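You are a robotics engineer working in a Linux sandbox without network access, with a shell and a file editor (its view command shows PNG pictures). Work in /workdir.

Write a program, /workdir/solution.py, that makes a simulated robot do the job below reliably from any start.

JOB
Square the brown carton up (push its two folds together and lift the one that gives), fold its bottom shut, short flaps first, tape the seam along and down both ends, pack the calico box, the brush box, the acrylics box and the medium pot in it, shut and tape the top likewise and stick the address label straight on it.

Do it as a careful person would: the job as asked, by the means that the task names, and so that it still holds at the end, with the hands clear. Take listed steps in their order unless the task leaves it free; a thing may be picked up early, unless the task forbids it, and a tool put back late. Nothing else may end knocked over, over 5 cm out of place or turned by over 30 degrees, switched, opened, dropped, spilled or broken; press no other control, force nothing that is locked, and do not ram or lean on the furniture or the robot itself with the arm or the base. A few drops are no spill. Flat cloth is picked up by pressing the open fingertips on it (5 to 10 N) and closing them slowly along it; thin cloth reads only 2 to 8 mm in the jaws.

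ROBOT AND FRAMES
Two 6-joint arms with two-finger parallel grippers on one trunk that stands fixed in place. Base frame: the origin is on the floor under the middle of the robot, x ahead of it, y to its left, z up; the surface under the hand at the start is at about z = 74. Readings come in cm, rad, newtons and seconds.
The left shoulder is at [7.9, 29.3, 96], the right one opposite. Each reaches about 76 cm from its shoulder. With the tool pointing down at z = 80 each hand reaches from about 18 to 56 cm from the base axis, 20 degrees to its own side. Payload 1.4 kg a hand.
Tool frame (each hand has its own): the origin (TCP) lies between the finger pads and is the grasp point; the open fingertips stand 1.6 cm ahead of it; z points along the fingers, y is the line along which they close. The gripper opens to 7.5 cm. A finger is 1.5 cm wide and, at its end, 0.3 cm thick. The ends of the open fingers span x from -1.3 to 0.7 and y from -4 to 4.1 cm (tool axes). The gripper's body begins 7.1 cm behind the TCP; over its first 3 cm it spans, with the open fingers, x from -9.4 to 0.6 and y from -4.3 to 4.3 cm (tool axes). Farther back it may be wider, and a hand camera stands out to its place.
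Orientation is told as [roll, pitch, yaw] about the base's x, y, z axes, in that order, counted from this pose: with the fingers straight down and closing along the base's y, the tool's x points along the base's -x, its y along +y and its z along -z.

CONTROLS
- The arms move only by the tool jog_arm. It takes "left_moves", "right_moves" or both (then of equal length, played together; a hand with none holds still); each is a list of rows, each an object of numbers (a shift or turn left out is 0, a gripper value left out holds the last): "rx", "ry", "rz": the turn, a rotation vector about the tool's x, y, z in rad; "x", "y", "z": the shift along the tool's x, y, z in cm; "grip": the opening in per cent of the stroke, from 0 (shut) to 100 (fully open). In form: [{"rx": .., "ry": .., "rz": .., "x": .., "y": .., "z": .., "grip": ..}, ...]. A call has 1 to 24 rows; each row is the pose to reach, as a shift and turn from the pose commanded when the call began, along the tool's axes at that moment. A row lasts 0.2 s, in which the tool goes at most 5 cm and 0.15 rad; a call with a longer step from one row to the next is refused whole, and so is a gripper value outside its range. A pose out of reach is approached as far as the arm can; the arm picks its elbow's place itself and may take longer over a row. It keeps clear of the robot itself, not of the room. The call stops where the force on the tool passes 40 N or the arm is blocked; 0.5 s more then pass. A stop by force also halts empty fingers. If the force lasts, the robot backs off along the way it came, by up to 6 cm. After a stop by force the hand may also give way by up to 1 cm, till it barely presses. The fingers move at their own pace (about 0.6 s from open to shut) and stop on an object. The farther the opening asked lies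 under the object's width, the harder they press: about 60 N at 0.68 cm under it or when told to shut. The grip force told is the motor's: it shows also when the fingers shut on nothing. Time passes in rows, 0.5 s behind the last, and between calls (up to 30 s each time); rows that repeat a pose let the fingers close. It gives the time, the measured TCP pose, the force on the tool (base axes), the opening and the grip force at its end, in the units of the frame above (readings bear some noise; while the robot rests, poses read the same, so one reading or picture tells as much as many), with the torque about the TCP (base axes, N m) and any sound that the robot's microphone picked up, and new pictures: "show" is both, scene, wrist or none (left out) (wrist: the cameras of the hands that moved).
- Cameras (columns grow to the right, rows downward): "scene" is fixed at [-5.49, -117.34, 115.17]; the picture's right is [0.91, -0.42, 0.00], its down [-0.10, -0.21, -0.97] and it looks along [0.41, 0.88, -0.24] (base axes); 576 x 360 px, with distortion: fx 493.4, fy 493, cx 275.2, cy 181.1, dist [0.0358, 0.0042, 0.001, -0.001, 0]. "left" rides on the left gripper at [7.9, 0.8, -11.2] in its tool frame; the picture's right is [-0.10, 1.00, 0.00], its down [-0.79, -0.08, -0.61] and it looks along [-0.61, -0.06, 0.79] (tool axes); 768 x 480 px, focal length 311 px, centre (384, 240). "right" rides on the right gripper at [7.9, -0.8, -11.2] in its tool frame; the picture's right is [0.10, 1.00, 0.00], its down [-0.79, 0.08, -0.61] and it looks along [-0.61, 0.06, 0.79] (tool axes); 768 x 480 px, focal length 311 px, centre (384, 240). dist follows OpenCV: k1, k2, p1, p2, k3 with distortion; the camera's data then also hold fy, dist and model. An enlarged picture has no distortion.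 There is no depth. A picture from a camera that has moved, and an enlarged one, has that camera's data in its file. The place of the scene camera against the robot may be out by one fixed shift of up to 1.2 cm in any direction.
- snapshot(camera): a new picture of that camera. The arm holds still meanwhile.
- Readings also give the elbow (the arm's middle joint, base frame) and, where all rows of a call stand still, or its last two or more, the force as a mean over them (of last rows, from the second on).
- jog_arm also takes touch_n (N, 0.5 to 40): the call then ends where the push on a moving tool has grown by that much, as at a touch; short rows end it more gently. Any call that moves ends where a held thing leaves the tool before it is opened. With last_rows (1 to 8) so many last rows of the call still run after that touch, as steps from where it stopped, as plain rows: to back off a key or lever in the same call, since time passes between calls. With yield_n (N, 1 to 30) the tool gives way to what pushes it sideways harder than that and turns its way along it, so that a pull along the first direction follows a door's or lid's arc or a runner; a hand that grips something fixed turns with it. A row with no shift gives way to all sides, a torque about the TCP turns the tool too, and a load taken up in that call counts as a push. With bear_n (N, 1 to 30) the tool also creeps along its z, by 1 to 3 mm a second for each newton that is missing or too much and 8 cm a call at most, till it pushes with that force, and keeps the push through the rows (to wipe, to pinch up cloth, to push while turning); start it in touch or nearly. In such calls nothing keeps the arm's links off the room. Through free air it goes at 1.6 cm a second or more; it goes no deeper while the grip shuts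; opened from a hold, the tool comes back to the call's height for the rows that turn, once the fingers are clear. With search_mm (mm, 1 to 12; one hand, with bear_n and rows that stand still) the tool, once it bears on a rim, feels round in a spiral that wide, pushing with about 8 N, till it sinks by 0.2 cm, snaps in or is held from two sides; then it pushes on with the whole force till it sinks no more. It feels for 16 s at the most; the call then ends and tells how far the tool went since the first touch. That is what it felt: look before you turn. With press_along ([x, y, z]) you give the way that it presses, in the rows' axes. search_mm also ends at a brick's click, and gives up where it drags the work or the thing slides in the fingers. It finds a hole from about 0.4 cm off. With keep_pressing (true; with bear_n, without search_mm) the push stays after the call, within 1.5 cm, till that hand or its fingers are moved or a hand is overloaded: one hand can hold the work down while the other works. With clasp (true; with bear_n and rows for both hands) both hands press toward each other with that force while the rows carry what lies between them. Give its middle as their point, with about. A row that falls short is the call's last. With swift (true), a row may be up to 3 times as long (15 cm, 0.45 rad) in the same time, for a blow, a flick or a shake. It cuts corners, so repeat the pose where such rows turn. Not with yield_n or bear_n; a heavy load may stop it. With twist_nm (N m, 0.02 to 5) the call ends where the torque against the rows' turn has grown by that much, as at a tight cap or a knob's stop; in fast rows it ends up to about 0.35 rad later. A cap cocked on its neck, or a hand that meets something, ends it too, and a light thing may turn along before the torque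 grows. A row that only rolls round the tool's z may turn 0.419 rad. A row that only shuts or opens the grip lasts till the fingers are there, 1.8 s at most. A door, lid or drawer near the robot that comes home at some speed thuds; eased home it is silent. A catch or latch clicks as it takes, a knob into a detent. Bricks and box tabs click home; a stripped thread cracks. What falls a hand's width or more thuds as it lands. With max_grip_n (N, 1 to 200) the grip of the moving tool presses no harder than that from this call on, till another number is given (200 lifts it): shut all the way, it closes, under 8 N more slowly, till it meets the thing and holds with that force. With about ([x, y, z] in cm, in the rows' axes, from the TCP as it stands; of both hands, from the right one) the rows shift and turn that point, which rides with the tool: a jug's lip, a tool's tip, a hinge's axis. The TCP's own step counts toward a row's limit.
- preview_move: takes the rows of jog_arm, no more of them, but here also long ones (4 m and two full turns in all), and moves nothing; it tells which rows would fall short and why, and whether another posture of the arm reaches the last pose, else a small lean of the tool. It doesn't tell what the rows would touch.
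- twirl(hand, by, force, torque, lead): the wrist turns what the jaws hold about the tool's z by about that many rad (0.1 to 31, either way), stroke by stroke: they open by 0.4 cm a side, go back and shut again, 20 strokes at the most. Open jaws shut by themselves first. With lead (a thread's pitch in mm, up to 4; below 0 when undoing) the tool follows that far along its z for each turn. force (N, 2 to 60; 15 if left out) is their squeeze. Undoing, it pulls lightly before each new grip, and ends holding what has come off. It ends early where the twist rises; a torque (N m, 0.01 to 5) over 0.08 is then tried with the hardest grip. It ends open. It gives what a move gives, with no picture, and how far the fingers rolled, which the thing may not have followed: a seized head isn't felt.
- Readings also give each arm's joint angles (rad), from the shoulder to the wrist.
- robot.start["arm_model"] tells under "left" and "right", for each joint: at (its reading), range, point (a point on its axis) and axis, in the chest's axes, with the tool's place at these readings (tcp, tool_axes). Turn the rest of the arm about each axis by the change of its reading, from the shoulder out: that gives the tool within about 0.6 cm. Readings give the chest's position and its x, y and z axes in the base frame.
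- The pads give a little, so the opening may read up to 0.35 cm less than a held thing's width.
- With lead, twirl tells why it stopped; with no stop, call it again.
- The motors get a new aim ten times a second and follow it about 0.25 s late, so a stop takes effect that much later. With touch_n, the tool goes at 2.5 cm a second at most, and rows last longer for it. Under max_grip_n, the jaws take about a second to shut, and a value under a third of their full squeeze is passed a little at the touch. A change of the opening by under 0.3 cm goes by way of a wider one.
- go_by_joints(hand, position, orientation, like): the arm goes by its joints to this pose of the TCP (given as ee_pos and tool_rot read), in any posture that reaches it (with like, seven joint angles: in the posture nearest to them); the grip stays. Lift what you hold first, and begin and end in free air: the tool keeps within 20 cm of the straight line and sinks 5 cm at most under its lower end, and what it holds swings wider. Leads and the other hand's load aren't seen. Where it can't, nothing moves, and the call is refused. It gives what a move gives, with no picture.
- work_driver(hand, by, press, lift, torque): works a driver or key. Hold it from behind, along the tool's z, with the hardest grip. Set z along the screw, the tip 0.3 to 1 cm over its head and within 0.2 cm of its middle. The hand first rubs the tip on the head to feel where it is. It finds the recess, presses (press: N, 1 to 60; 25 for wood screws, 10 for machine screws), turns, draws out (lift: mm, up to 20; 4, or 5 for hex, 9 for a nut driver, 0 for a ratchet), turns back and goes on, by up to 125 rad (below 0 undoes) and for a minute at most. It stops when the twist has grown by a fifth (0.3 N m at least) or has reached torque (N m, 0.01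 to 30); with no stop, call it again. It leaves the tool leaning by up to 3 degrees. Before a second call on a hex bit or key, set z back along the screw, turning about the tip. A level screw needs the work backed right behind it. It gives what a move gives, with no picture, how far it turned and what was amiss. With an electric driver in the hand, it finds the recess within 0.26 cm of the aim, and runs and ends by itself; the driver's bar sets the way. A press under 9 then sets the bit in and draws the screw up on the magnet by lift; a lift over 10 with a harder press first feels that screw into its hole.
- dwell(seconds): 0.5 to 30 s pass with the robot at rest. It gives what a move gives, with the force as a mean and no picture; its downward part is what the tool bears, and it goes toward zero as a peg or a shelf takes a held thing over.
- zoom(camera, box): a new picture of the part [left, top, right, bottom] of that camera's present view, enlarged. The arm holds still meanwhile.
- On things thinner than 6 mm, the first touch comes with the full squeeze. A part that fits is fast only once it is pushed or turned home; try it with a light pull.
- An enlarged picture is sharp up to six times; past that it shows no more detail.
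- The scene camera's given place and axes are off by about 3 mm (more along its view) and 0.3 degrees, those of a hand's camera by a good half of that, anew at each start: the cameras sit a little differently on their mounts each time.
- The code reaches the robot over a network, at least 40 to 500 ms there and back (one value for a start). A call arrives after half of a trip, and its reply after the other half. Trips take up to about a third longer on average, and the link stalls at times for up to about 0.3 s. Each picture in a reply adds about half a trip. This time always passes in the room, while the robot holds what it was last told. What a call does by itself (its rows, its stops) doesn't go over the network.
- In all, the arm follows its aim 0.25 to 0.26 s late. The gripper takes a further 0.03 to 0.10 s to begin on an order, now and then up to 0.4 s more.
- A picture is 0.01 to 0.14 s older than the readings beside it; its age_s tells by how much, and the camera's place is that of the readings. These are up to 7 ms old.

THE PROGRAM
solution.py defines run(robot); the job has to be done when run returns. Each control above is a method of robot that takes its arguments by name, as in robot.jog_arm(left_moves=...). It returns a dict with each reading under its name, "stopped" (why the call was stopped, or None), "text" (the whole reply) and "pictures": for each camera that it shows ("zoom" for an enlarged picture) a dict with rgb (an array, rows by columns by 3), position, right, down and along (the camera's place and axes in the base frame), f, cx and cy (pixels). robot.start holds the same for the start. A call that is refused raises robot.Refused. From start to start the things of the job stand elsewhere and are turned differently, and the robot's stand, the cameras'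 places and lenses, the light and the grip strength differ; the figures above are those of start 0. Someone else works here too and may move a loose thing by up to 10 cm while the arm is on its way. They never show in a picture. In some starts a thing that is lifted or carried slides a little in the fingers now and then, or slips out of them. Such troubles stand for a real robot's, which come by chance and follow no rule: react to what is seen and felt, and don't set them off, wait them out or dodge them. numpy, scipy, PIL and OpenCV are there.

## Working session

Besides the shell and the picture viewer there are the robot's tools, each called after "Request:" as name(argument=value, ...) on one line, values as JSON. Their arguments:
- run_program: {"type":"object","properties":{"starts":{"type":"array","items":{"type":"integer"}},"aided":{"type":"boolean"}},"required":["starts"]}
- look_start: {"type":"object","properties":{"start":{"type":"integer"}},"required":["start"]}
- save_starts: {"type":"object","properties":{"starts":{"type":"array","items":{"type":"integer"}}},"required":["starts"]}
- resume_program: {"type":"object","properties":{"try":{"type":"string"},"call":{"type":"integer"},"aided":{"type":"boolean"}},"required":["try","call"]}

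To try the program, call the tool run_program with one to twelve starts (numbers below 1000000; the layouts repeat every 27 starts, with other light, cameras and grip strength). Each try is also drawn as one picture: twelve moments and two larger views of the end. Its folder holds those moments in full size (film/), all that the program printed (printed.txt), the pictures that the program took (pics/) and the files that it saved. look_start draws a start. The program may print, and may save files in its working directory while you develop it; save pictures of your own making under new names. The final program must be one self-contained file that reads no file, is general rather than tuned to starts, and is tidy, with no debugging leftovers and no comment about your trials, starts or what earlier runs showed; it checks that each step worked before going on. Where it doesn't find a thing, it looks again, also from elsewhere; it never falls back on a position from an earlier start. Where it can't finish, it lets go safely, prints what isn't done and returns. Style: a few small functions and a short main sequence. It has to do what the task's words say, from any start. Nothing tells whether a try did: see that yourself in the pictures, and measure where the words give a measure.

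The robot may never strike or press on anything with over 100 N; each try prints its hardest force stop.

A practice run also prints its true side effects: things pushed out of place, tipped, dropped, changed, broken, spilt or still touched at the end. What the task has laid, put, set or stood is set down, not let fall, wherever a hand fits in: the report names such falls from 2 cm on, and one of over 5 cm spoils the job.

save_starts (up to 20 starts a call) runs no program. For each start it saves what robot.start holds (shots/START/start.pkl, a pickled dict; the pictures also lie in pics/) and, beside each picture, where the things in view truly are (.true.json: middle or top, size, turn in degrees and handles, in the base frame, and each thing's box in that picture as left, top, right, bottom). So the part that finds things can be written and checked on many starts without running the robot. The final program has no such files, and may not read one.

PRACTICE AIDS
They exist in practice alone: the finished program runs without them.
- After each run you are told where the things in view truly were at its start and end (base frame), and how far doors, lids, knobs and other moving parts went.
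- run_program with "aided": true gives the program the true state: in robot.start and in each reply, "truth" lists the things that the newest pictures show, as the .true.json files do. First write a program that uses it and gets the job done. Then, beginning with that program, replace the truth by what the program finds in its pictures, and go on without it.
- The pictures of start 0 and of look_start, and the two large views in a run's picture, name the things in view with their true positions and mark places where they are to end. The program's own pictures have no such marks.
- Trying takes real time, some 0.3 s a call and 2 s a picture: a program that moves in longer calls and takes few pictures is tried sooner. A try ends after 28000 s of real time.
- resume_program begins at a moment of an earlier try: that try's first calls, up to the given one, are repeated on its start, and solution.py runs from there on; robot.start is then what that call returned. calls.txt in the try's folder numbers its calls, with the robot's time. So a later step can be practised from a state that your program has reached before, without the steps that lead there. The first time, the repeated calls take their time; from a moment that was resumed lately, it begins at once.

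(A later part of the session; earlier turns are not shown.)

```bash
cd /workdir && cat src/a_core.py
```

```text
import contextlib
import copy
import itertools
import re

import cv2
import numpy as np
from scipy import sparse
from scipy.optimize import least_squares
from scipy.sparse.csgraph import connected_components
from scipy.spatial.transform import Rotation

HANDS = ('left', 'right')
TABLE = 74.0

# ---------------------------------------------------------------- geometry


def turn(axis, degrees):
    """The pose that turns about x, y or z."""
    i, j = {'x': (1, 2), 'y': (2, 0), 'z': (0, 1)}[axis]
    c, s = np.cos(np.radians(degrees)), np.sin(np.radians(degrees))
    T = np.eye(4)
    T[i, i], T[i, j], T[j, i], T[j, j] = c, -s, s, c
    return T


def shift(x=0.0, y=0.0, z=0.0):
    T = np.eye(4)
    T[:3, 3] = x, y, z
    return T


def pose(position, R):
    T = shift(*position)
    T[:3, :3] = R
    return T


def inv(T):
    return pose(-T[:3, :3].T @ T[:3, 3], T[:3, :3].T)


def apply(T, points):
    return np.asarray(points, float) @ T[:3, :3].T + T[:3, 3]


def unit(v):
    return np.asarray(v, float) / np.linalg.norm(v, axis=-1, keepdims=True)


def rotvec(R):
    return Rotation.from_matrix(R[:3, :3]).as_rotvec()


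def matrix(vector):
    return cv2.Rodrigues(np.asarray(vector, float))[0]


def blend(A, B, s):
    return pose(A[:3, 3] * (1 - s) + B[:3, 3] * s, matrix(s * rotvec(B @ inv(A))) @ A[:3, :3])


def gap(A, B):
    """Distance (cm) and angle (degrees) between two poses."""
    cosine = (np.trace(A[:3, :3].T @ B[:3, :3]) - 1) / 2
    return np.linalg.norm(A[:3, 3] - B[:3, 3]), np.degrees(np.arccos(np.clip(cosine, -1, 1)))


def close(A, B, distance, angle):
    return np.all(np.less(gap(A, B), (distance, angle)))


def wrap(degrees, period=360.0):
    return (degrees + period / 2) % period - period / 2


def heading(v):
    return np.degrees(np.arctan2(v[1], v[0]))


def toward(bearing, dip):
    return (turn('z', bearing) @ turn('y', dip))[:3, 0]


def on_table(x, y, bearing):
    return shift(x, y, TABLE) @ turn('z', bearing)


def lattice(*axes):
    return np.stack(np.meshgrid(*axes, indexing='ij'), -1).reshape(-1, len(axes)).astype(float)


# ---------------------------------------------------------------- the arms

LIMITS = np.array([[-2.583, 3.019], [-1.536, 2.059], [0.56, 3.054],
                   [-1.536, 1.536], [0.035, 3.107], [-2.059, 2.059]])
FRICTION = np.radians([0.35, 1.1, 0.96, 0.83, 0.72, 0.62])  # how far each motor trails its aim
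PLAY = np.radians([0.36, 0.1, 0.06, 0.38, 0.36, 0.87])      # how far each link can trail its motor
LEAD = FRICTION + PLAY * np.tanh(FRICTION / 0.01)
STIFFNESS = np.array([8000, 8000, 8000, 1000, 1000, 1000])  # N cm per rad
TIP = np.array([-0.3, 0.0, 1.6])
EDGE = np.array([0.55, 0.0, 1.6])                           # the end of the fingers' straight edge
DOWN = turn('y', 180)
FREE = np.zeros(3)
UP = np.array([0.0, 0.0, 1.0])
PARK = {'left': [-0.3, -0.5, 1.85, 1.2, 1.57, 0], 'right': [-0.45, -0.35, 1.85, 1.2, 1.57, 0]}


def hull(width):
    """Points on the outside of a hand with its jaws so far open."""
    finger = [[x, width / 2 + y, z] for back, y, z in ((-1, 0.3, 1.6), (-2.9, 0.8, -2), (-6, 1.4, -4.5), (-9.4, 2.1, -7))
              for x in (back, back / 2, 0.6)]
    return np.r_[finger, np.multiply(finger, [1, -1, 1]), lattice((-9.4, -4.4, 0.6), (-4.4, 0, 4.4), (-7.1, -10)),
                 lattice((5, 9.6), (-1.9, 1.9), (-10.4, -12.9)), lattice((-8, -1), (-3.5, 3.5), (-14, -19))]


class Unfinished(Exception):
    """A step of the job has not worked."""


def require(condition, trouble):
    if not condition:
        raise Unfinished(trouble)


class Arm:
    """One arm's kinematics and what is known of its state."""

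    def __init__(self, hand, start):
        self.hand, self.side = hand, 1 if hand == 'right' else -1
        self.base = np.array([6.0, -30.0 * self.side, 96.0])
        self.offset, self.drift = np.zeros(6), np.zeros(3)
        self.hold(None)
        self.read(start)
        self.sent, self.astray = self.motors, False
        self.relax()
        view = start['pictures'][hand]
        axes = Rotation.from_matrix(np.array([view['right'], view['down'], view['along']]).T)
        self.camera = inv(self.fk(self.motors)) @ pose(view['position'], axes.as_matrix())
        self.grey = np.median(view['rgb'][380:450, 250:500], axis=(0, 1))   # the gripper's own colour

    def read(self, reply):
        self.motors = np.delete(reply[self.hand + '_joint angles'], 2)
        self.width = reply[self.hand + '_gripper_width']
        self.force = np.array(reply[self.hand + '_wrist_force'])

    def hold(self, thing, grasp=None):
        self.load, self.grasp, self.tip = thing, grasp, TIP

    def check_load(self):
        thing = self.load
        if thing and np.abs(self.width - thing.widths).min() > 0.6:
            thing.values = np.r_[(self.pose @ inv(self.grasp))[:2, 3], thing.values[2]]
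            self.hold(None)
            raise Unfinished(f'the {thing.name} is not in the fingers')

    def relax(self):
        """Aim at where the arm is."""
        self.aim, self.goal = self.motors, self.joints
        self.lead, self.bias, self.give = np.zeros((3, 6))
        self.push = np.zeros(3)

    def row(self, aim, width):
        step = inv(self.fk(self.sent)) @ self.fk(aim)
        row = dict(zip(('x', 'y', 'z', 'rx', 'ry', 'rz'), map(float, np.r_[step[:3, 3], rotvec(step)])))
        return row if width is None else dict(row, grip=float(np.clip(width / 0.075, 0, 100)))

    @property
    def joints(self):
        """The true joint angles: the motors', their zero errors and the gears' play."""
        return self.motors + self.offset + PLAY * np.tanh((self.motors - self.sent) / 0.01)

    @property
    def pose(self):
        return self.fk(self.joints)

    @property
    def lag(self):
        return gap(self.pose, self.fk(self.goal))[0]

    def bracing(self, way, share=0.6):
        """Stages in which the hand stays and meets a share of the other hand's sideways push along a way."""
        return [(self.fk(self.goal), self.push * UP - [share, share, 0] * push) for _, push in way]

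    def chain(self, q):
        """The tool's pose, and a point on and the direction of each joint's axis."""
        d, s = np.degrees(q), self.side
        links = [shift(*self.base + self.drift) @ turn('z', s * d[0]), shift(2) @ turn('y', d[1]),
                 shift(z=26.4) @ turn('y', d[2]), shift(-6, 0, 24.5) @ turn('y', d[3]),
                 shift(z=7.4) @ turn('x', s * (d[4] - 90)), turn('z', s * d[5])]
        frames = np.array(list(itertools.accumulate(links, np.matmul)))
        axes = frames[range(6), :3, [2, 1, 1, 1, 0, 2]] * np.array([s, 1, 1, 1, s, s])[:, None]
        return frames[5] @ shift(4.4, 0, 16.63), frames[:, :3, 3], axes

    def fk(self, q):
        return self.chain(q)[0]

    def ik(self, T):
        """Joint angles for a pose, and the room (rad) left to the nearest limit."""
        wrist = apply(T, [-4.4, 0, -16.63]) - self.base - self.drift
        yaw = np.arctan2(wrist[1], wrist[0])
        R = (turn('z', -np.degrees(yaw)) @ T)[:3, :3]
        pitch = np.arctan2(R[0, 2], R[2, 2]) % (2 * np.pi)
        bend = -np.arcsin(np.clip(R[1, 2], -1, 1))
        roll = np.arctan2(R[1, 0], R[1, 1])
        r = np.hypot(*wrist[:2]) - 2 - 7.4 * np.sin(pitch)
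        z = wrist[2] - 7.4 * np.cos(pitch)
        upper, fore, crook = 26.4, np.hypot(24.5, 6), np.arctan2(6, 24.5)
        cosine = (r * r + z * z - upper ** 2 - fore ** 2) / (2 * upper * fore)
        elbow = np.arccos(np.clip(cosine, -1, 1))
        lift = np.arctan2(r, z) - np.arctan2(fore * np.sin(elbow), upper + fore * np.cos(elbow))
        q = np.array([self.side * yaw, lift, elbow + crook, pitch - lift - elbow - crook,
                      np.pi / 2 + self.side * bend, self.side * roll])
        motors = q - self.offset
        room = min(np.min(motors - LIMITS[:, 0]), np.min(LIMITS[:, 1] - motors))
        return q, room - 3 * max(cosine - 1, 0)

    def outline(self, T, width):
        """Points on the outside of the hand, its wrist motor and the forearm at a pose."""
        _, points, axes = self.chain(self.ik(T)[0])
        spine = np.r_[[points[4] - 6.5 * self.side * axes[4]], np.linspace(points[2], points[3], 5)]
        return np.r_[apply(T, hull(width)), np.concatenate(spine[:, None] + lattice(*[(-3, 3)] * 3))]

    def body_room(self, T):
        """How far the arm keeps from the trunk and the beam under the shoulders, truly and as its motors read."""
        x, y, z = np.r_[self.outline(T, 7.5), self.outline(self.fk(self.ik(T)[0] - self.offset), 7.5) - self.drift].T
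        return min(np.hypot(x, y).min() - 7, np.hypot(np.maximum(x - 11, 0), np.maximum(z - 90, 0)).min())

    def extent(self):
        """Points on the outside of the hand and of its load, in the tool's frame."""
        return np.r_[hull(self.width), apply(inv(self.grasp), self.load.foot())] if self.load else hull(self.width)

    def vantage(self, target, distance, slope=85, bearing=None, obstacles=()):
        """The posture in which the camera sees a point from a distance, as near to that slope as it can."""
        facing = shift(*target) @ turn('z', heading(target - self.base) if bearing is None else bearing)
        sight = self.camera @ turn('x', 15) @ turn('z', -90) @ shift(z=distance)
        options = []
        for dip, roll in itertools.product(range(20, 95, 5), (0, 45, -45, 90, -90)):
            T = facing @ turn('y', 90 + dip) @ turn('z', roll) @ inv(sight)
            q, room = self.ik(T)
            hand = self.outline(self.fk(self.posture(q)), 7.5)
            clear = min([2.5] + [thing.distance(hand) for thing in obstacles])
            options.append((300 * min(room, 0.08) + 100 * clear + 10 * min(self.body_room(T), 6) - abs(dip - slope), q))
        return max(options, key=lambda option: option[0])[1]

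    def within_reach(self, T, room=0.05):
        """A pose, turned outward about the tip as far as the reach demands."""
        tip = apply(T, self.tip)
        axis = unit(np.cross(T[:3, 2], tip - self.base))
        leans = [0] if self.ik(T)[1] > room else np.arange(0, 0.9, 0.025)
        options = {lean: pose(tip, matrix(lean * axis)) @ shift(*-tip) @ T for lean in leans}
        return options[max(leans, key=lambda lean: min(self.ik(options[lean])[1], room) - 0.5 * lean)]

    def posture(self, end):
        """The joint angles nearest to a pose, or to other joint angles, within the limits."""
        return np.clip(self.ik(self.within_reach(end))[0] if np.ndim(end) == 2 else end, *LIMITS.T + self.offset)

    def route(self, end, over):
        """Postures that take the hand and its load up to a height over the table, across and down to an end."""
        def raised(q, share=1.0):
            T, rise = self.fk(q), 0
            for _ in range(2):
                rise += max(TABLE + over - apply(self.fk(self.posture(shift(z=rise) @ T)), extent)[:, 2].min(), 0)
            return self.posture(shift(z=share * rise) @ T) if share * rise > 0 else q
        end, shares, extent = self.posture(end), (0, 0.2, 0.4, 0.7), self.extent()
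        return np.array([raised(self.goal, s) for s in shares] + [raised(q) for q in np.linspace(self.goal, end, 7)]
                        + [raised(end, s) for s in shares[::-1]])

    def stages(self, way):
        """The (pose, push) pairs of a way, from the present goal on."""
        stages = [(self.fk(self.goal), self.push)]
        for stage in way if isinstance(way, list) else [way]:
            T, push = stage if isinstance(stage, tuple) else (stage, stages[-1][1])
            stages.append((T, np.array(push, float)))
        return stages

    def aim_for(self, q, push):
        """The motors' aim that takes the joints on to q against their friction."""
        self.push = push
        give = self.strain(q)
        self.lead = np.clip(self.lead + 4 * (q - self.goal) + give - self.give, -LEAD, LEAD)
        self.goal, self.give = q, give
        aim = q - self.offset + self.lead + self.bias + give
        return np.clip(aim, LIMITS[:, 0] + 0.01, LIMITS[:, 1] - 0.01)

    def strain(self, q):
        """How far the soft joints give under the load and under the push that the tip is to exert."""
        T, points, axes = self.chain(q)
        torques = np.cross(axes, apply(T, self.tip) - points) @ self.push
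        if self.load:
            middle = apply(T @ inv(self.grasp), self.load.solids[-1].mean(0))
            torques += np.cross(axes, middle - points)[:, 2] * self.load.weight
        return torques / STIFFNESS

    def felt(self):
        """The push that the tip exerts, told by how far the joints are off their aims."""
        T, points, axes = self.chain(self.joints)
        give = np.cross(axes, apply(T, self.tip) - points) / STIFFNESS[:, None]
        extra = self.sent - self.motors - self.strain(self.joints) - self.lead * FRICTION / LEAD
        return self.push + np.linalg.lstsq(give / FRICTION[:, None], extra / FRICTION, rcond=None)[0]


class Rig:
    """Moves the hands along paths of true poses and takes pictures."""

    def __init__(self, robot):
        self.robot = robot
        self.arms = {hand: Arm(hand, robot.start) for hand in HANDS}
        self.left, self.right = self.arms['left'], self.arms['right']
        self.reply, self.heard = robot.start, ''

    def free_arms(self):
        return [arm for arm in self.arms.values() if not (arm.load or arm.push.any())]

    def play(self, aims, grips=None, **options):
        """Run rows of motor aims, with jaw widths spread over them."""
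        count = max(map(len, aims.values()))
        rows = [{hand: [aims[hand][i] if hand in aims else arm.aim, None] for hand, arm in self.arms.items()}
                for i in range(count)]
        for hand, widths in (grips or {}).items():
            widths = np.atleast_1d(widths)
            for row, s in zip(rows, np.linspace(0, 1, count)):
                row[hand][1] = np.interp(s, np.linspace(0, 1, len(widths)), widths)
        for hand, arm in self.arms.items():
            arm.aim = rows[-1][hand][0]
        interruptions = 0
        while rows:
            rows = self.subdivide(self.subdivide(rows))
            hands = [hand for hand, arm in self.arms.items() if hand in aims or np.any(arm.sent != arm.aim)]
            stopped = self.send(rows[:24], hands, **options)
            done, short = re.search(r'row (\d+)', stopped), re.search(r'short by (\d+\.?\d*)', stopped)
            rows = rows[min(int(done[1]) if done else 24, len(rows)) - ('left the tool' in stopped):]
            interruptions += np.clip(float(short[1]) / 3, 0.3, 1) ** 2 if short else bool(stopped) + 3 * ('force' in stopped)
            strained = 'blocked' in stopped and (len(self.free_arms()) < 2 or 'blocked (' not in stopped)
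            require(interruptions < 10 and (strained or re.search('^$|left the tool|out of reach|force', stopped)), stopped)

    def send(self, rows, hands, **options):
        """Run rows in one call; tells what cut them short, if anything did."""
        moves = {hand + '_moves': [self.arms[hand].row(*row[hand]) for row in rows] for hand in hands}
        self.reply = self.robot.jog_arm(**moves, **options)
        self.heard += str(self.reply.get('heard', ''))
        stopped, short = self.reply['stopped'], re.findall('out of reach.*', self.reply['text'])
        for hand, arm in self.arms.items():
            arm.read(self.reply)
            arm.sent = arm.motors if stopped else rows[-1][hand][0]
            arm.astray = not stopped and (arm.astray or short and hand in hands)
            if arm.astray:
                self.anchor(arm)
        for arm in self.arms.values():
            arm.check_load()
        return stopped or ' '.join(short)

    def anchor(self, arm):
        """Rows that fall short leave the commanded pose unknown: make it the measured one."""
        arm.sent = arm.motors + arm.give + arm.lead / 2
        position, orientation, like = (self.reply[arm.hand + key] for key in ('_ee_pos', '_tool_rot', '_joint angles'))
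        with contextlib.suppress(self.robot.Refused):
            self.robot.go_by_joints(hand=arm.hand, position=position, orientation=orientation, like=like)
            arm.sent, arm.astray = arm.motors, False

    def subdivide(self, rows):
        """Split rows that are longer than the controller allows."""
        short, last = [], {hand: arm.sent for hand, arm in self.arms.items()}
        for row in rows:
            gaps = [gap(arm.fk(last[hand]), arm.fk(row[hand][0])) for hand, arm in self.arms.items()]
            n = int(np.max(np.array(gaps) / [4.6, 7.9])) + 1
            short += [{hand: [q + (last[hand] - q) * i / n, width] for hand, (q, width) in row.items()}
                      for i in reversed(range(n))]
            last = {hand: row[hand][0] for hand in row}
        return short

    def run_joints(self, paths, grips=None, hold=1, **options):
        aims = {hand: [self.arms[hand].aim_for(*step) for step in path] for hand, path in paths.items()}
        self.play({hand: a + a[-1:] * hold for hand, a in aims.items()}, grips, **options)

    def move(self, left=None, right=None, speed=15.0, **options):
        """Straight moves through a stage or a list of stages; two lists run in step.

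        A stage is a pose, or a pose and the push that the tip is to exert there."""
        ways = {hand: self.arms[hand].stages(way) for hand, way in zip(HANDS, (left, right)) if way is not None}
        paths = {hand: [] for hand in ways}
        for k in range(1, max(map(len, ways.values()))):
            legs = {hand: way[k - 1] + way[k] for hand, way in ways.items()}
            sizes = np.array([(*gap(A, B), np.linalg.norm(b - a)) for A, a, B, b in legs.values()])
            n = int(np.max(sizes / [0.2 * speed, min(7.0, 0.8 * speed), 2.1])) + 1
            for (hand, (A, a, B, b)), s in itertools.product(legs.items(), np.arange(1, n + 1) / n):
                paths[hand].append((self.arms[hand].posture(blend(A, B, s)), a + s * (b - a)))
        self.run_joints(paths, **options)

    def swing(self, left=None, right=None, over=0.0, **options):
        """Moves by the joints to poses or joint angles, keeping so high over the table on the way."""
        routes = {hand: self.arms[hand].route(end, over) for hand, end in zip(HANDS, (left, right)) if end is not None}
        steps = {hand: np.abs(np.diff(route, axis=0)).max(1) for hand, route in routes.items()}
        gone = {hand: np.r_[0, np.cumsum(step + np.minimum(step, 0.04))] for hand, step in steps.items()}
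        count = max(int(gone[hand][-1] / (0.12 if self.arms[hand].load else 0.22)) for hand in routes) + 3
        shares = np.sin(np.linspace(0, np.pi / 2, count)[1:]) ** 2
        paths = {hand: np.transpose([np.interp(shares * gone[hand][-1], gone[hand], joint) for joint in route.T])
                 for hand, route in routes.items()}
        for hand in paths:
            self.arms[hand].bias = np.zeros(6)
        self.run_joints({hand: [(q, FREE) for q in path] for hand, path in paths.items()}, **options)

    def settle(self, *hands, within=0.2, tries=3):
        """Correct what friction and load leave between the hands and their goals."""
        for _ in range(tries):
            aims = {}
            for hand in hands:
                arm = self.arms[hand]
                distance, angle = gap(arm.pose, arm.fk(arm.goal))
                if distance > within or angle > 6 * within:
                    miss = arm.goal - arm.joints
                    least = np.where(miss * arm.lead > 0, 0.002, 0.004)
                    miss[(np.abs(miss) < least) | (np.abs(arm.aim[:, None] - LIMITS).min(1) < 0.011)] = 0
                    arm.lead = np.where(miss * arm.lead < 0.8 * np.abs(miss) * LEAD, 0.8 * np.sign(miss) * LEAD, arm.lead)
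                    arm.bias = arm.bias + 0.8 * miss
                    aims[hand] = [arm.aim_for(arm.goal, arm.push)] * 2
            if not aims:
                return
            self.play(aims)

    def grip(self, force=200, **widths):
        self.play({hand: [self.arms[hand].aim] * 2 for hand in widths}, widths, max_grip_n=force)

    def look(self, hand):
        """A picture from a hand's camera, with the other hand masked where it presses on something."""
        view = View(self.robot.snapshot(camera=hand)['pictures'][hand], self.arms.get(hand))
        for arm in self.arms.values():
            if arm.push.any():
                points = hull(arm.width)
                paint(view.free, view.project(apply(arm.pose, points[points[:, 0] < 1])), 0)
        return view


def hand_at(point, along, camera_side, own=TIP):
    """The tool pose with its own point at a point, the fingers along one way and the camera on another side."""
    z = unit(along)
    y = unit(np.cross(z, camera_side))
    return pose(point, np.c_[np.cross(y, z), y, z]) @ shift(*-np.asarray(own))
```

```bash
cd /workdir && cat runs/128_start242/printed.txt; ls runs/128_start242; tail -40 runs/128_start242/calls.txt | cut -c1-150 | head -10; ./pm 128:242 594 640 4 380
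```

```text
Mishap: the tape gun is not in the fingers.
Mishap: the tape gun is not back in its place.
Mishap: the tape gun is not back in its place.
Mishap: the tape gun is not back in its place.
Mishap: the tape gun is not back in its place.
Mishap: the tape gun is not back in its place.
Mishap: the tape gun is not back in its place.
Mishap: the tape gun is not back in its place.
Mishap: the tape gun is not back in its place.
Not done: put the tape gun back.
calls.txt
film
film.png
pics
printed.txt
solution.py
608 1687.0 s snapshot
609 1695.4 s jog_arm
610 1695.9 s snapshot
611 1700.9 s jog_arm
612 1706.8 s jog_arm
613 1711.0 s jog_arm
614 1715.7 s jog_arm
615 1716.2 s snapshot
616 1719.9 s jog_arm
617 1723.3 s jog_arm
```

View /workdir/tmp/m.png

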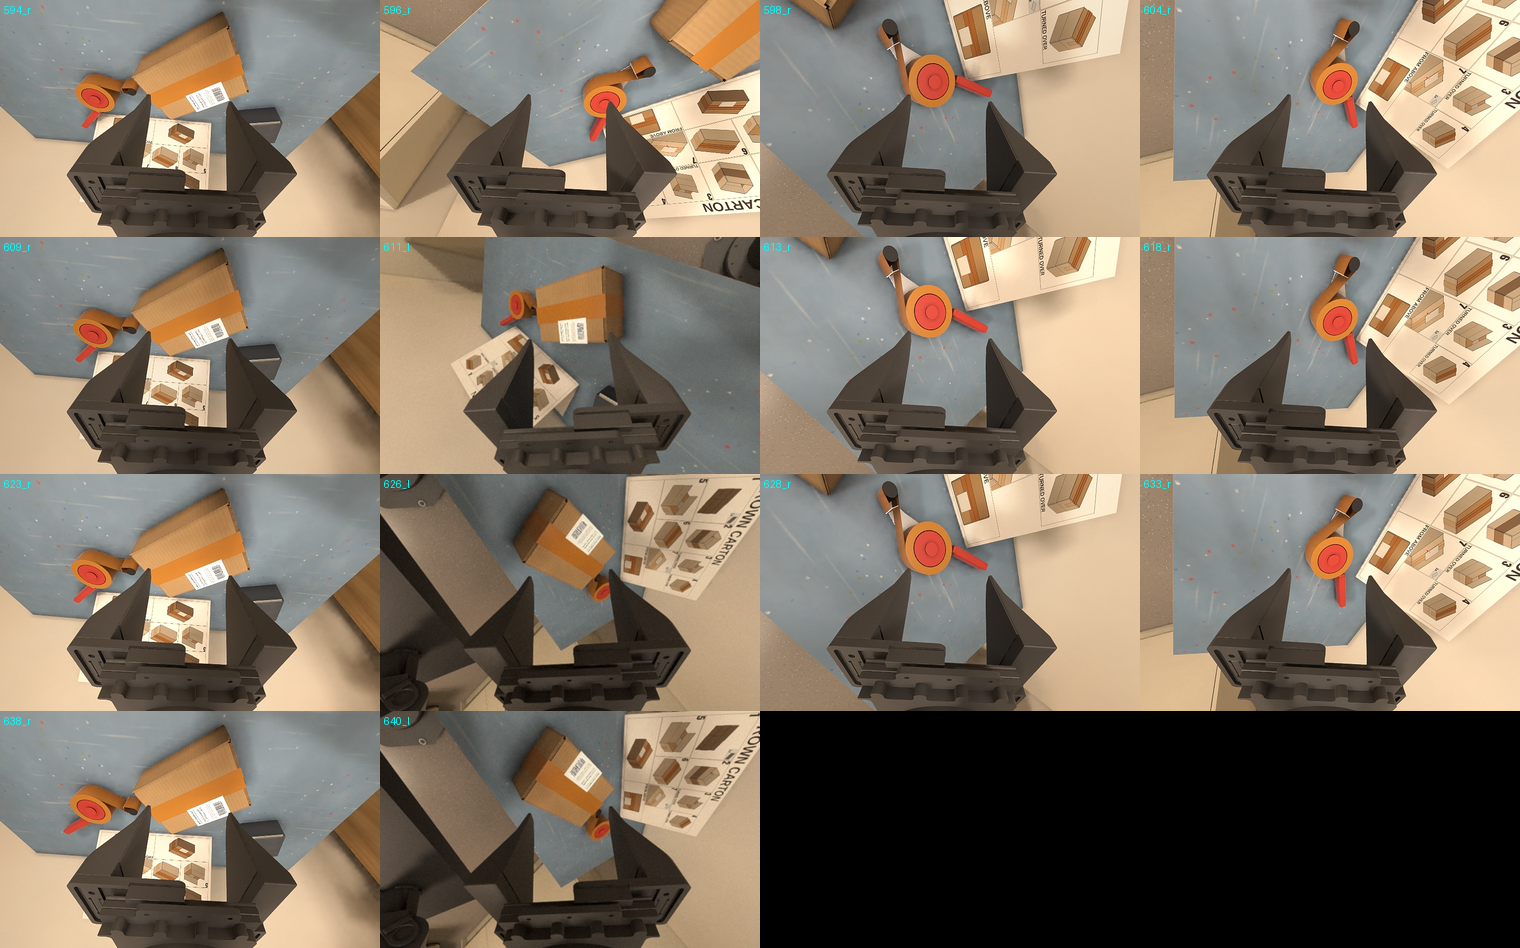

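```bash
cd /workdir && sed -n 575,612p runs/128_start242/calls.txt | cut -c1-200 | tr '\n' ';'; echo; ls runs/128_start242/film; ./pm 128:240 225 300 4 380
```

```text
575 1578.2 s jog_arm;576 1580.2 s jog_arm;577 1583.7 s jog_arm;578 1584.1 s snapshot;579 1589.7 s jog_arm;580 1590.2 s snapshot;581 1599.0 s jog_arm;582 1599.5 s snapshot;583 1604.6 s jog_arm;584 1610.5 s jog_arm;585 1614.6 s jog_arm;586 1619.5 s jog_arm;587 1620.0 s snapshot;588 1623.5 s jog_arm;589 1626.9 s jog_arm;590 1628.9 s jog_arm;591 1632.4 s jog_arm;592 1632.8 s snapshot;593 1638.3 s jog_arm;594 1638.8 s snapshot;595 1647.1 s jog_arm;596 1647.5 s snapshot;597 1652.6 s jog_arm;598 1658.4 s jog_arm;599 1662.6 s jog_arm;600 1667.1 s jog_arm;601 1667.6 s snapshot;602 1671.4 s jog_arm;603 1675.0 s jog_arm;604 1677.0 s jog_arm;605 1680.5 s jog_arm;606 1680.9 s snapshot;607 1686.5 s jog_arm;608 1687.0 s snapshot;609 1695.4 s jog_arm;610 1695.9 s snapshot;611 1700.9 s jog_arm;612 1706.8 s jog_arm;
00_0s.png
01_58s.png
02_105s.png
03_185s.png
04_296s.png
05_423s.png
06_655s.png
07_857s.png
08_1062s.png
09_1314s.png
10_1540s.png
11_1823s.png
```

View /workdir/tmp/m.png

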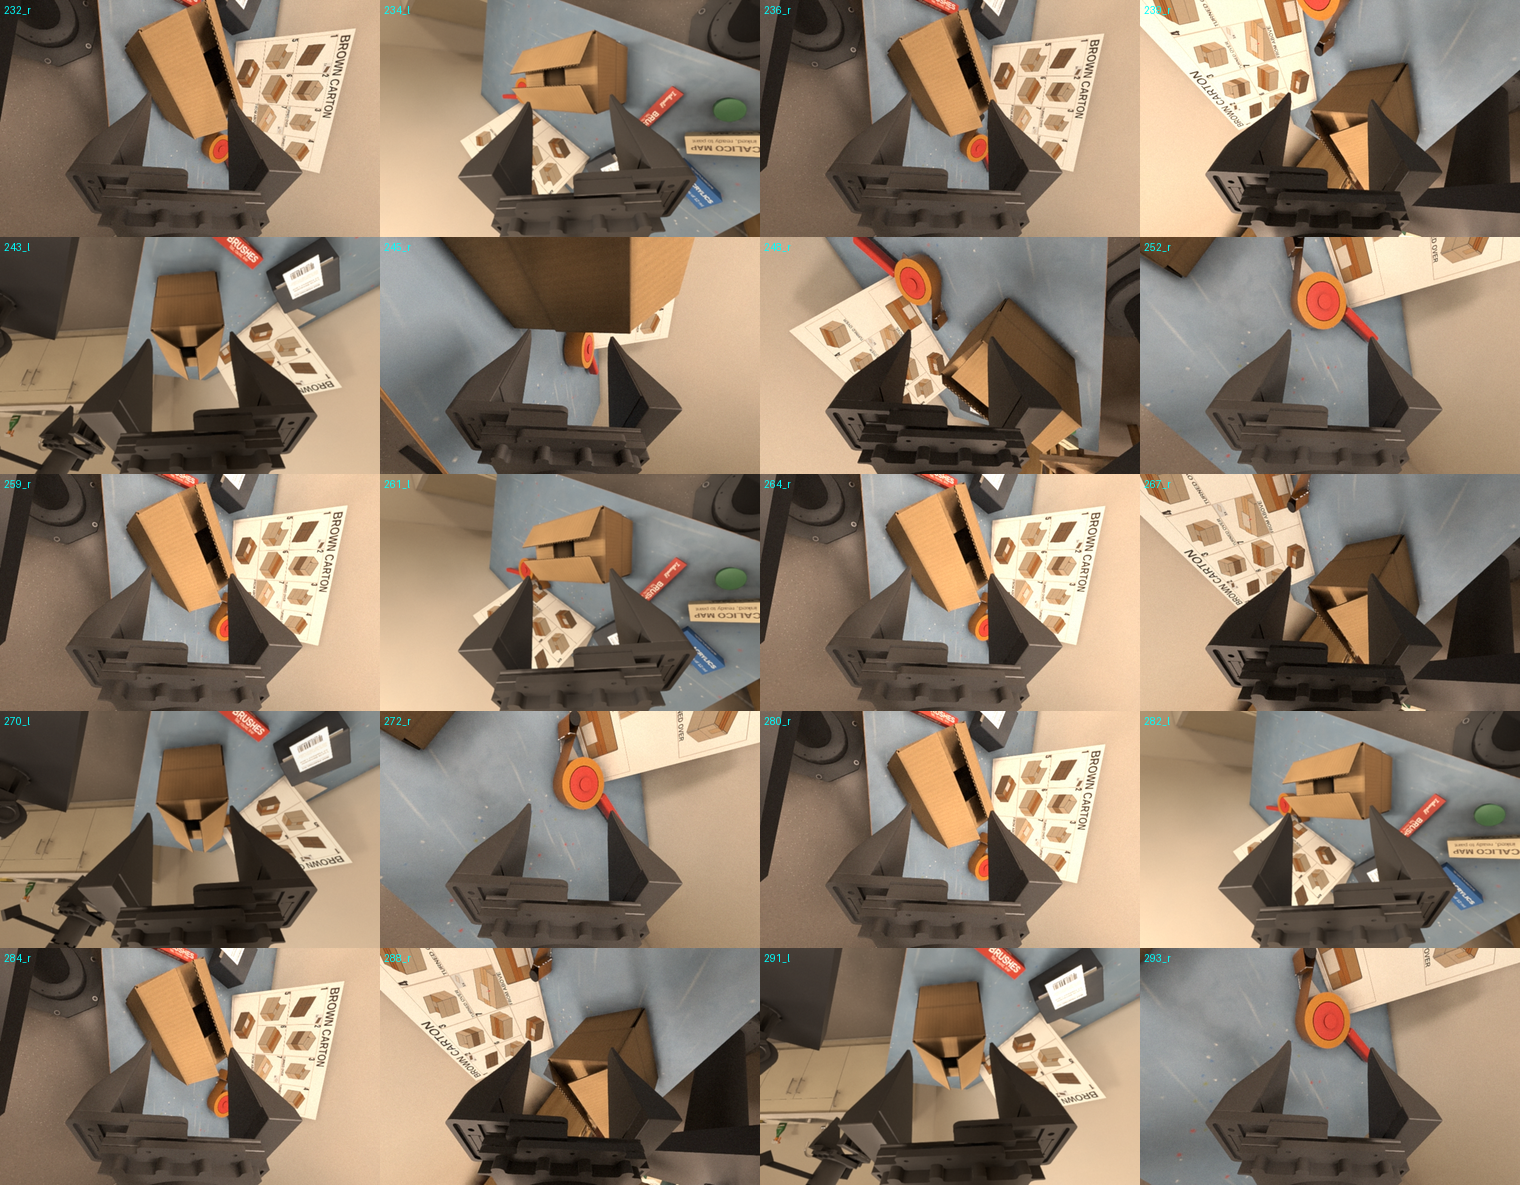

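View /workdir/runs/128_start242/film.png

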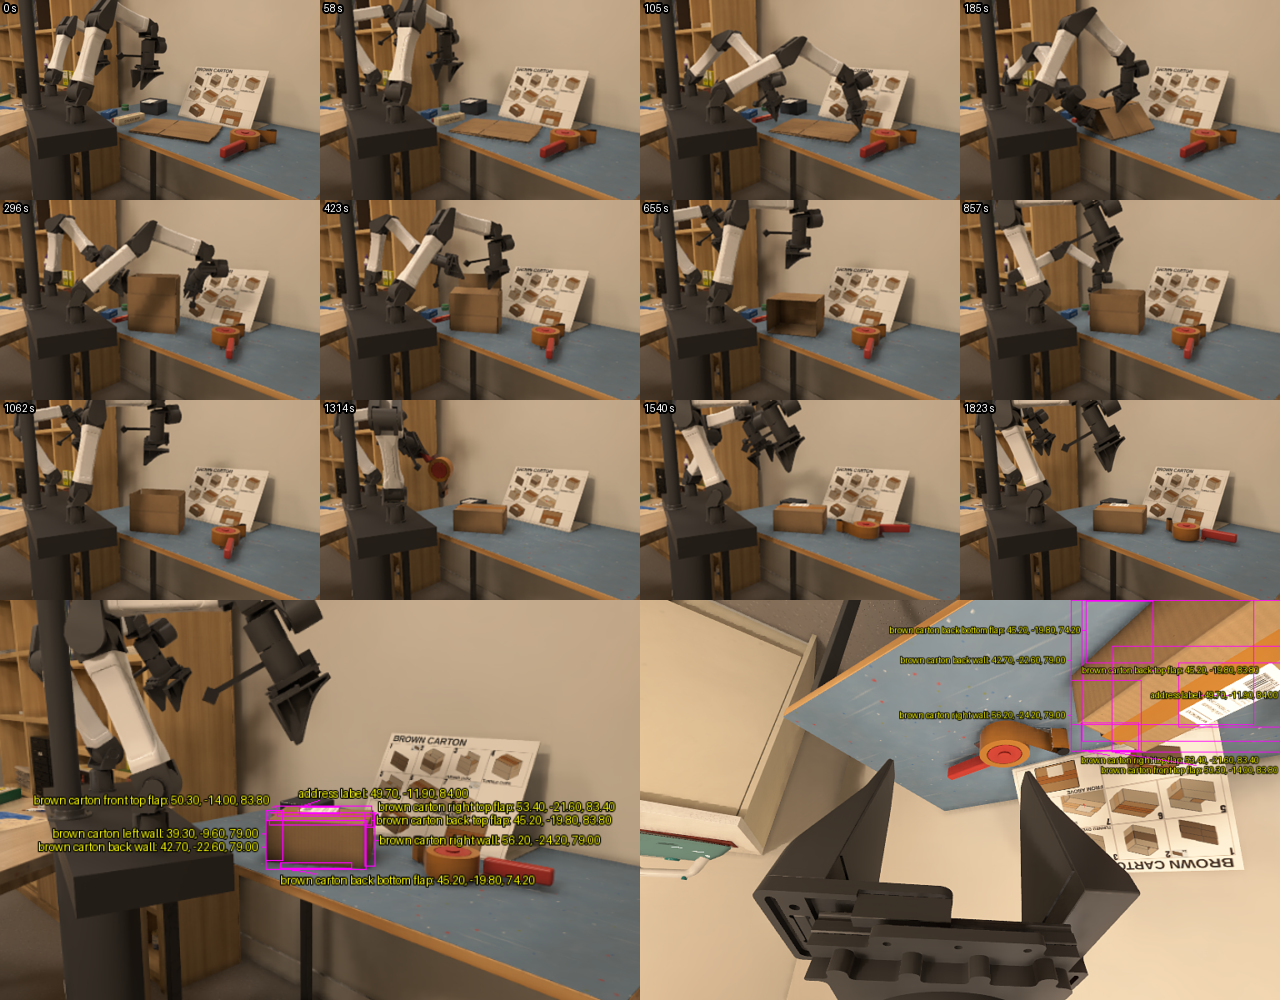

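```bash
cd /workdir && ls tools exp; cat tools/refit.py tools/ck.py; cat exp/drop.py exp/fallen.py exp/common.py; cat runs/128_start242/pics/598_right.json; cat mk go
```

```text
exp:
blk.py
c1.py
common.py
drop.py
e1.py
e10.py
e11.py
e12.py
e13.py
e14.py
e15.py
e16.py
e17.py
e18.py
e19.py
e2.py
e20.py
e21.py
e22.py
e23.py
e24.py
e25.py
e26.py
e27.py
e28.py
e29.py
e3.py
e30.py
e31.py
e32.py
e33.py
e34.py
e35.py
e36.py
e37.py
e38.py
e39.py
e4.py
e40.py
e41.py
e42.py
e5.py
e6.py
e7.py
e8.py
e9.py
f1.py
f2.py
fallen.py
fold.py
fr.py
go.py
lib0.py
m1.py
m2.py
refold.py
t.py
w1.py
w1d.py
w2.py

tools:
at.py
benches.py
body.py
body2.py
camerr.py
ck.py
clash.py
col.py
col2.py
corner.py
corner2.py
dry.py
ends.py
env.py
evalcal.py
fitm.py
gt.py
lay.py
log.py
map.py
mont.py
ov.py
passes.py
pick_views.py
refit.py
sfm.py
sub.py
svclear.py
t_brace.py
t_brush.py
t_car.py
t_car2.py
t_comp.py
t_crop.py
t_fallen.py
t_falls.py
t_false.py
t_find.py
t_flap.py
t_gun.py
t_gunviews.py
t_hyp.py
t_inside.py
t_lay.py
t_map.py
t_moved.py
t_near.py
t_one.py
t_part.py
t_plan.py
t_reach.py
t_roll.py
t_roll2.py
t_rollgun.py
t_room.py
t_side.py
t_stay.py
t_strip.py
t_tape.py
tab.py
tab2.py
tapes.py
top.py
tr.py
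# refit.py CK RUNDIR pics... : carton fit in unaided pictures with a dev run's calibration
exec(open('tools/env.py').read()); exec(open('tools/ck.py').read())
import json,glob,sys
from PIL import Image
b,S,ck=bench_of(sys.argv[1]); d=sys.argv[2]
def cam(j): return pose(j['position'],Rotation.from_matrix(np.array([j['right'],j['down'],j['along']]).T).as_matrix())
def view_of(n):
    f=glob.glob(f'{d}/pics/{int(n):03d}_*.png')[0]; j=json.load(open(f[:-3]+'json')); j['rgb']=np.array(Image.open(f).convert('RGB')); a=b.rig.arms[f.split('_')[-1][:-4]]
    s=a.side; nom=pose([7.9,-.8*s,-11.2],Rotation.from_matrix(np.array([[.1*s,1,0],[-.79,.08*s,-.61],[-.61,.06*s,.79]]).T).as_matrix())
    a.motors=a.sent=a.ik(shift(*a.drift)@cam(j)@inv(nom))[0]; return View(j,a)
for n in sys.argv[3:]:
    c=b.carton; c.values=np.r_[b.stands[0],90,0,0,0,0,1]; v=view_of(n)
    for k in range(2): ok=c.find([v],12)
    print(n,ok,c.hunch.round(1))
import io
class _U(pickle.Unpickler):
    def persistent_load(s,k): return s.rig if k=='rig' else globals()[k]
def bench_of(f):
    ck=pickle.load(open(f,'rb'))
    class Rb: start=ck['start']
    rig=Rig(Rb)
    for h,d in ck['arms'].items(): rig.arms[h].__dict__.update(d)
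    u=_U(io.BytesIO(ck['S'])); u.rig=rig; S=u.load(); return S['bench'],S,ck
def draw_map(b,k=4,extra=()):
    im=cv2.resize(np.dstack([b.bare*60+30]*3).astype(np.uint8),None,fx=k,fy=k,interpolation=0); px=lambda p:((np.array(p)[...,:2]-b.CORNER[:2]+.5)*k).round().astype(np.int32)
    for th in list(b.things)+list(extra):
        for s in th.bulk(): cv2.polylines(im,[cv2.convexHull(px(apply(th.pose,s)))],True,(0,255,255) if th in b.things else (0,0,255),1)
    for a in b.rig.arms.values(): cv2.circle(im,tuple(px(a.base).tolist()),48*k,(255,100,0),1)
    for x in range(0,100,10):
        for y in range(-90,60,10): cv2.circle(im,tuple(px([x,y]).tolist()),1+(x%50==0 and y%50==0)*2,(255,255,255),-1)
    return im.transpose(1,0,2)[::-1,::-1][5*k:85*k,10*k:145*k]
def experiment(rig,S):
    b=S['bench']; arm=rig.right; G['patience']=30; R=G['rec']
    def tr():
        t=R.truth['red tape gun']; return f"true {t['centre']} y{t['yaw']} t{t['tilt']}"
    for k in KEYS:
        if not persevere(b,take_gun): return print('GAVE UP',tr())
        roller=Roller(b); way=roller.raising_way()
        rig.move(right=lift_off(arm,3.5),speed=12)
        for T in way[:k]:
            rig.move(right=T,speed=12,hold=0)
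            if k==KEYS[0]: print('  key',tr(),'nose',apply(arm.pose@inv(arm.grasp),[15.4,-4,0]))
        rig.play({'right':[arm.aim]*3})
        try: rig.play({'right':[arm.aim]*6},dict(right=3.4))
        except Unfinished: pass
        free_hands(b); shot('drop',[55,-35,80],30); print('== dropped at key',k,tr())
    print(persevere(b,take_gun),tr())
KEYS=(6,4,3,5)
def resync(rig):
    st=G['rec'].r.start; rig.reply=st
    for a in rig.arms.values(): a.read(st); a.relax(); rig.anchor(a); a.relax()
def experiment(rig,S):
    b=S['bench']; G['patience']=3; R=G['rec']; b.gun.__init__(*AT)
    if not G.get('dry'): resync(rig); b.gun.__init__(AT[0][:2]+(40,))
    g=Rig.grip
    def grip(s,*a,**k): g(s,*a,**k); shot('grip',s.right.pose[:3,3],25); print('   width',s.right.width,{k:v for k,v in R.truth['red tape gun'].items() if k in('centre','yaw','tilt')})
    Rig.grip=grip
    print(persevere(b,ready_gun),R.truth['red tape gun'])
def TR(k): return G['rec'].truth[k]
def flat_frame():
    # origin: on the table under the front wall's middle; x away from the robot, y to the left
    t=TR('front bottom flap'); c=np.array(TR('brown carton')['centre']); p=np.array(TR('back wall')['pivot'])
    y=unit((c-p)*[1,1,0]); return pose([c[0],c[1],74],np.c_[np.cross(y,[0,0,1]),y,[0,0,1]])
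def tipF(arm,F,own=TIP): return apply(inv(F)@arm.pose,own).round(2).tolist()
def cam_at(arm,eye,target):
    best=None
    for a in range(0,360,20):
        z=unit(np.subtract(target,eye)); x=unit(np.cross(z,[np.cos(np.radians(a)),np.sin(np.radians(a)),0]))
        T=pose(eye,np.c_[x,np.cross(z,x),z])@turn('x',-24)@inv(arm.camera); q,room=arm.ik(T)
        low=apply(T,[[0,4,1.6],[0,-4,1.6],[-9.4,5,-7],[-9.4,-5,-7]])
        if low[:,2].min()<82: room-=5
        if best is None or room>best[0]: best=room,T
    print('room',best[0]); return best[1]
def zoomw(tag,arm,at,s=112):
    v=View(G['start']['pictures'][arm.hand],arm); u=v.project(at); u=np.clip(u,[s,s/1.6],[768-s,480-s/1.6])
    p=G['rec'].zoom(camera=arm.hand,box=[float(b) for b in (u[0]-s,u[1]-s/1.6,u[0]+s,u[1]+s/1.6)])['pictures']['zoom']; keep(tag,View(p,arm))
def spit(c,psi): return shift(*c)@turn('z',psi)@turn('y',90)   # z along the axis, x down
def truthK(end='bottom'):
    T=G['rec'].truth; R=G['rec']
    p={k:np.array(T[f'{k} {end} flap']['pivot']) for k in('left','right','front','back')}; stale=[k for k in p if f'{k} {end} flap' not in R.fresh]
    if stale: print('stale',stale)
    c=(p['left']+p['right'])/2; h=wrap(heading(p['right']-p['left'])+45,180)-45; print('C',c,round(h)); return shift(*c[:2],74)@turn('z',h)
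dirn=lambda h,p:(turn('z',h)@turn('y',p))[:3,0]
def onflap(a,r,o): s,c=np.sin(np.radians(a)),np.cos(np.radians(a)); return -r*s+o*c, r*c+o*s
ROLLER=np.array([14.15,-5.05,2.75])
def gunC(x,z,th,y=0): return shift(x,y,z)@turn('y',-th)@pose([0,0,0],np.array([[0,0,-1],[1,0,0],[0,-1,0]]).T)@shift(*-ROLLER)
def gun_truth(): t=TR('red tape gun'); return shift(*t['centre'][:2],74)@turn('z',t['yaw'])
def others():
    R=G['rec']
    for k in R.fresh:
        if 'tape' in k: print('   ',k,{a:b for a,b in R.truth[k].items() if a not in('name','box')})
def roller(C,held):
    R=G['rig'].right; T=inv(C)@R.pose@held; p=apply(T,ROLLER); x=T[:3,0]; z=T[:3,2]
    return f'roller {p} th {np.degrees(np.arctan2(x[0],-x[2])):.0f} axis yaw {np.degrees(np.arcsin(z[0])):.0f} tilt {np.degrees(np.arcsin(z[2])):.0f} felt {R.felt()@C[:3,:3]}'
def inhand(th,h='right'):
    R=G['rec']
    if th.name not in R.fresh: return '?'
    t=R.truth[th.name]; return _v(apply(inv(G['rig'].arms[h].pose),t['centre']))+f" tilt {t['tilt']}"
def rest_of_close(bench):
    take_gun(bench); run_tape(bench); put_down(bench, bench.rig.right, bench.gun.values); require(taped(bench), 'tape')
def steps(rig,S,upto='end'):
    names=['cal','room','square','bottom','over','pack','top','label','back','end']; F=[None,*JOB.values(),put_gun_back,lambda b:b.travel(**PARK)]
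    at=G.get('from')
    if at is None: S['bench']=Bench(rig); checkpoint('cal'); at='cal'
    b=S['bench']
    if 'site' in b.__dict__: b.stands=choose_stands(b)
    b.carton.__dict__.setdefault('jammed',False); b.carton.__dict__.setdefault('creased',{'fold1':1,'bottom':1,'fold3':3,'top':3,'label':3}.get(at))
    b.gun.__init__(b.gun.values); b.__dict__.setdefault('lowered',None)
    if at in('fold1','fold3'):
        i=names.index({'fold1':'bottom','fold3':'top'}[at]); todo=[rest_of_close]; F[i]=lambda b,f=F[i]:(todo.pop() if todo else f)(b)
    at={'stand1':'square','fold1':'square','stand3':'pack','fold3':'pack'}.get(at,at)
    for i in range(names.index(at)+1,names.index(upto)+1):
        if not persevere(b,F[i]): return print('GAVE UP',names[i])
        checkpoint(names[i])
{"position": [50.79, -38.02, 109.5], "right": [0.8121, -0.0824, 0.5777], "down": [-0.2626, -0.9356, 0.2358], "along": [0.5211, -0.3432, -0.7815], "f": 310.8, "cx": 384.0, "cy": 240.0, "age_s": 0.11}#!/bin/bash
# usage: ./mk exp/file.py [checkpoint.pkl]
cd /workdir
{ echo "import os; os.environ['OPENBLAS_NUM_THREADS']='1'"; cat $(ls src/[a-y]_*.py) src/z_dev.py exp/common.py $1; if [ -n "$2" ]; then echo "RESUME='/workdir/$2'"; else echo "RESUME=None"; fi; } > solution.py
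python3 -m py_compile solution.py; date +%T
[ -n "$2" ] && [ -z "$3" ] && python3 tools/dry.py
true
#!/bin/bash
# usage: ./go upto [checkpoint [nodry]]
cd /workdir; echo "def experiment(rig,S): steps(rig,S,'$1')" > exp/go.py; shift; ./mk exp/go.py "$@"
```

```bash
cd /workdir && ./pm 128:243 100 200 4 380
```

```text
(no output)
```

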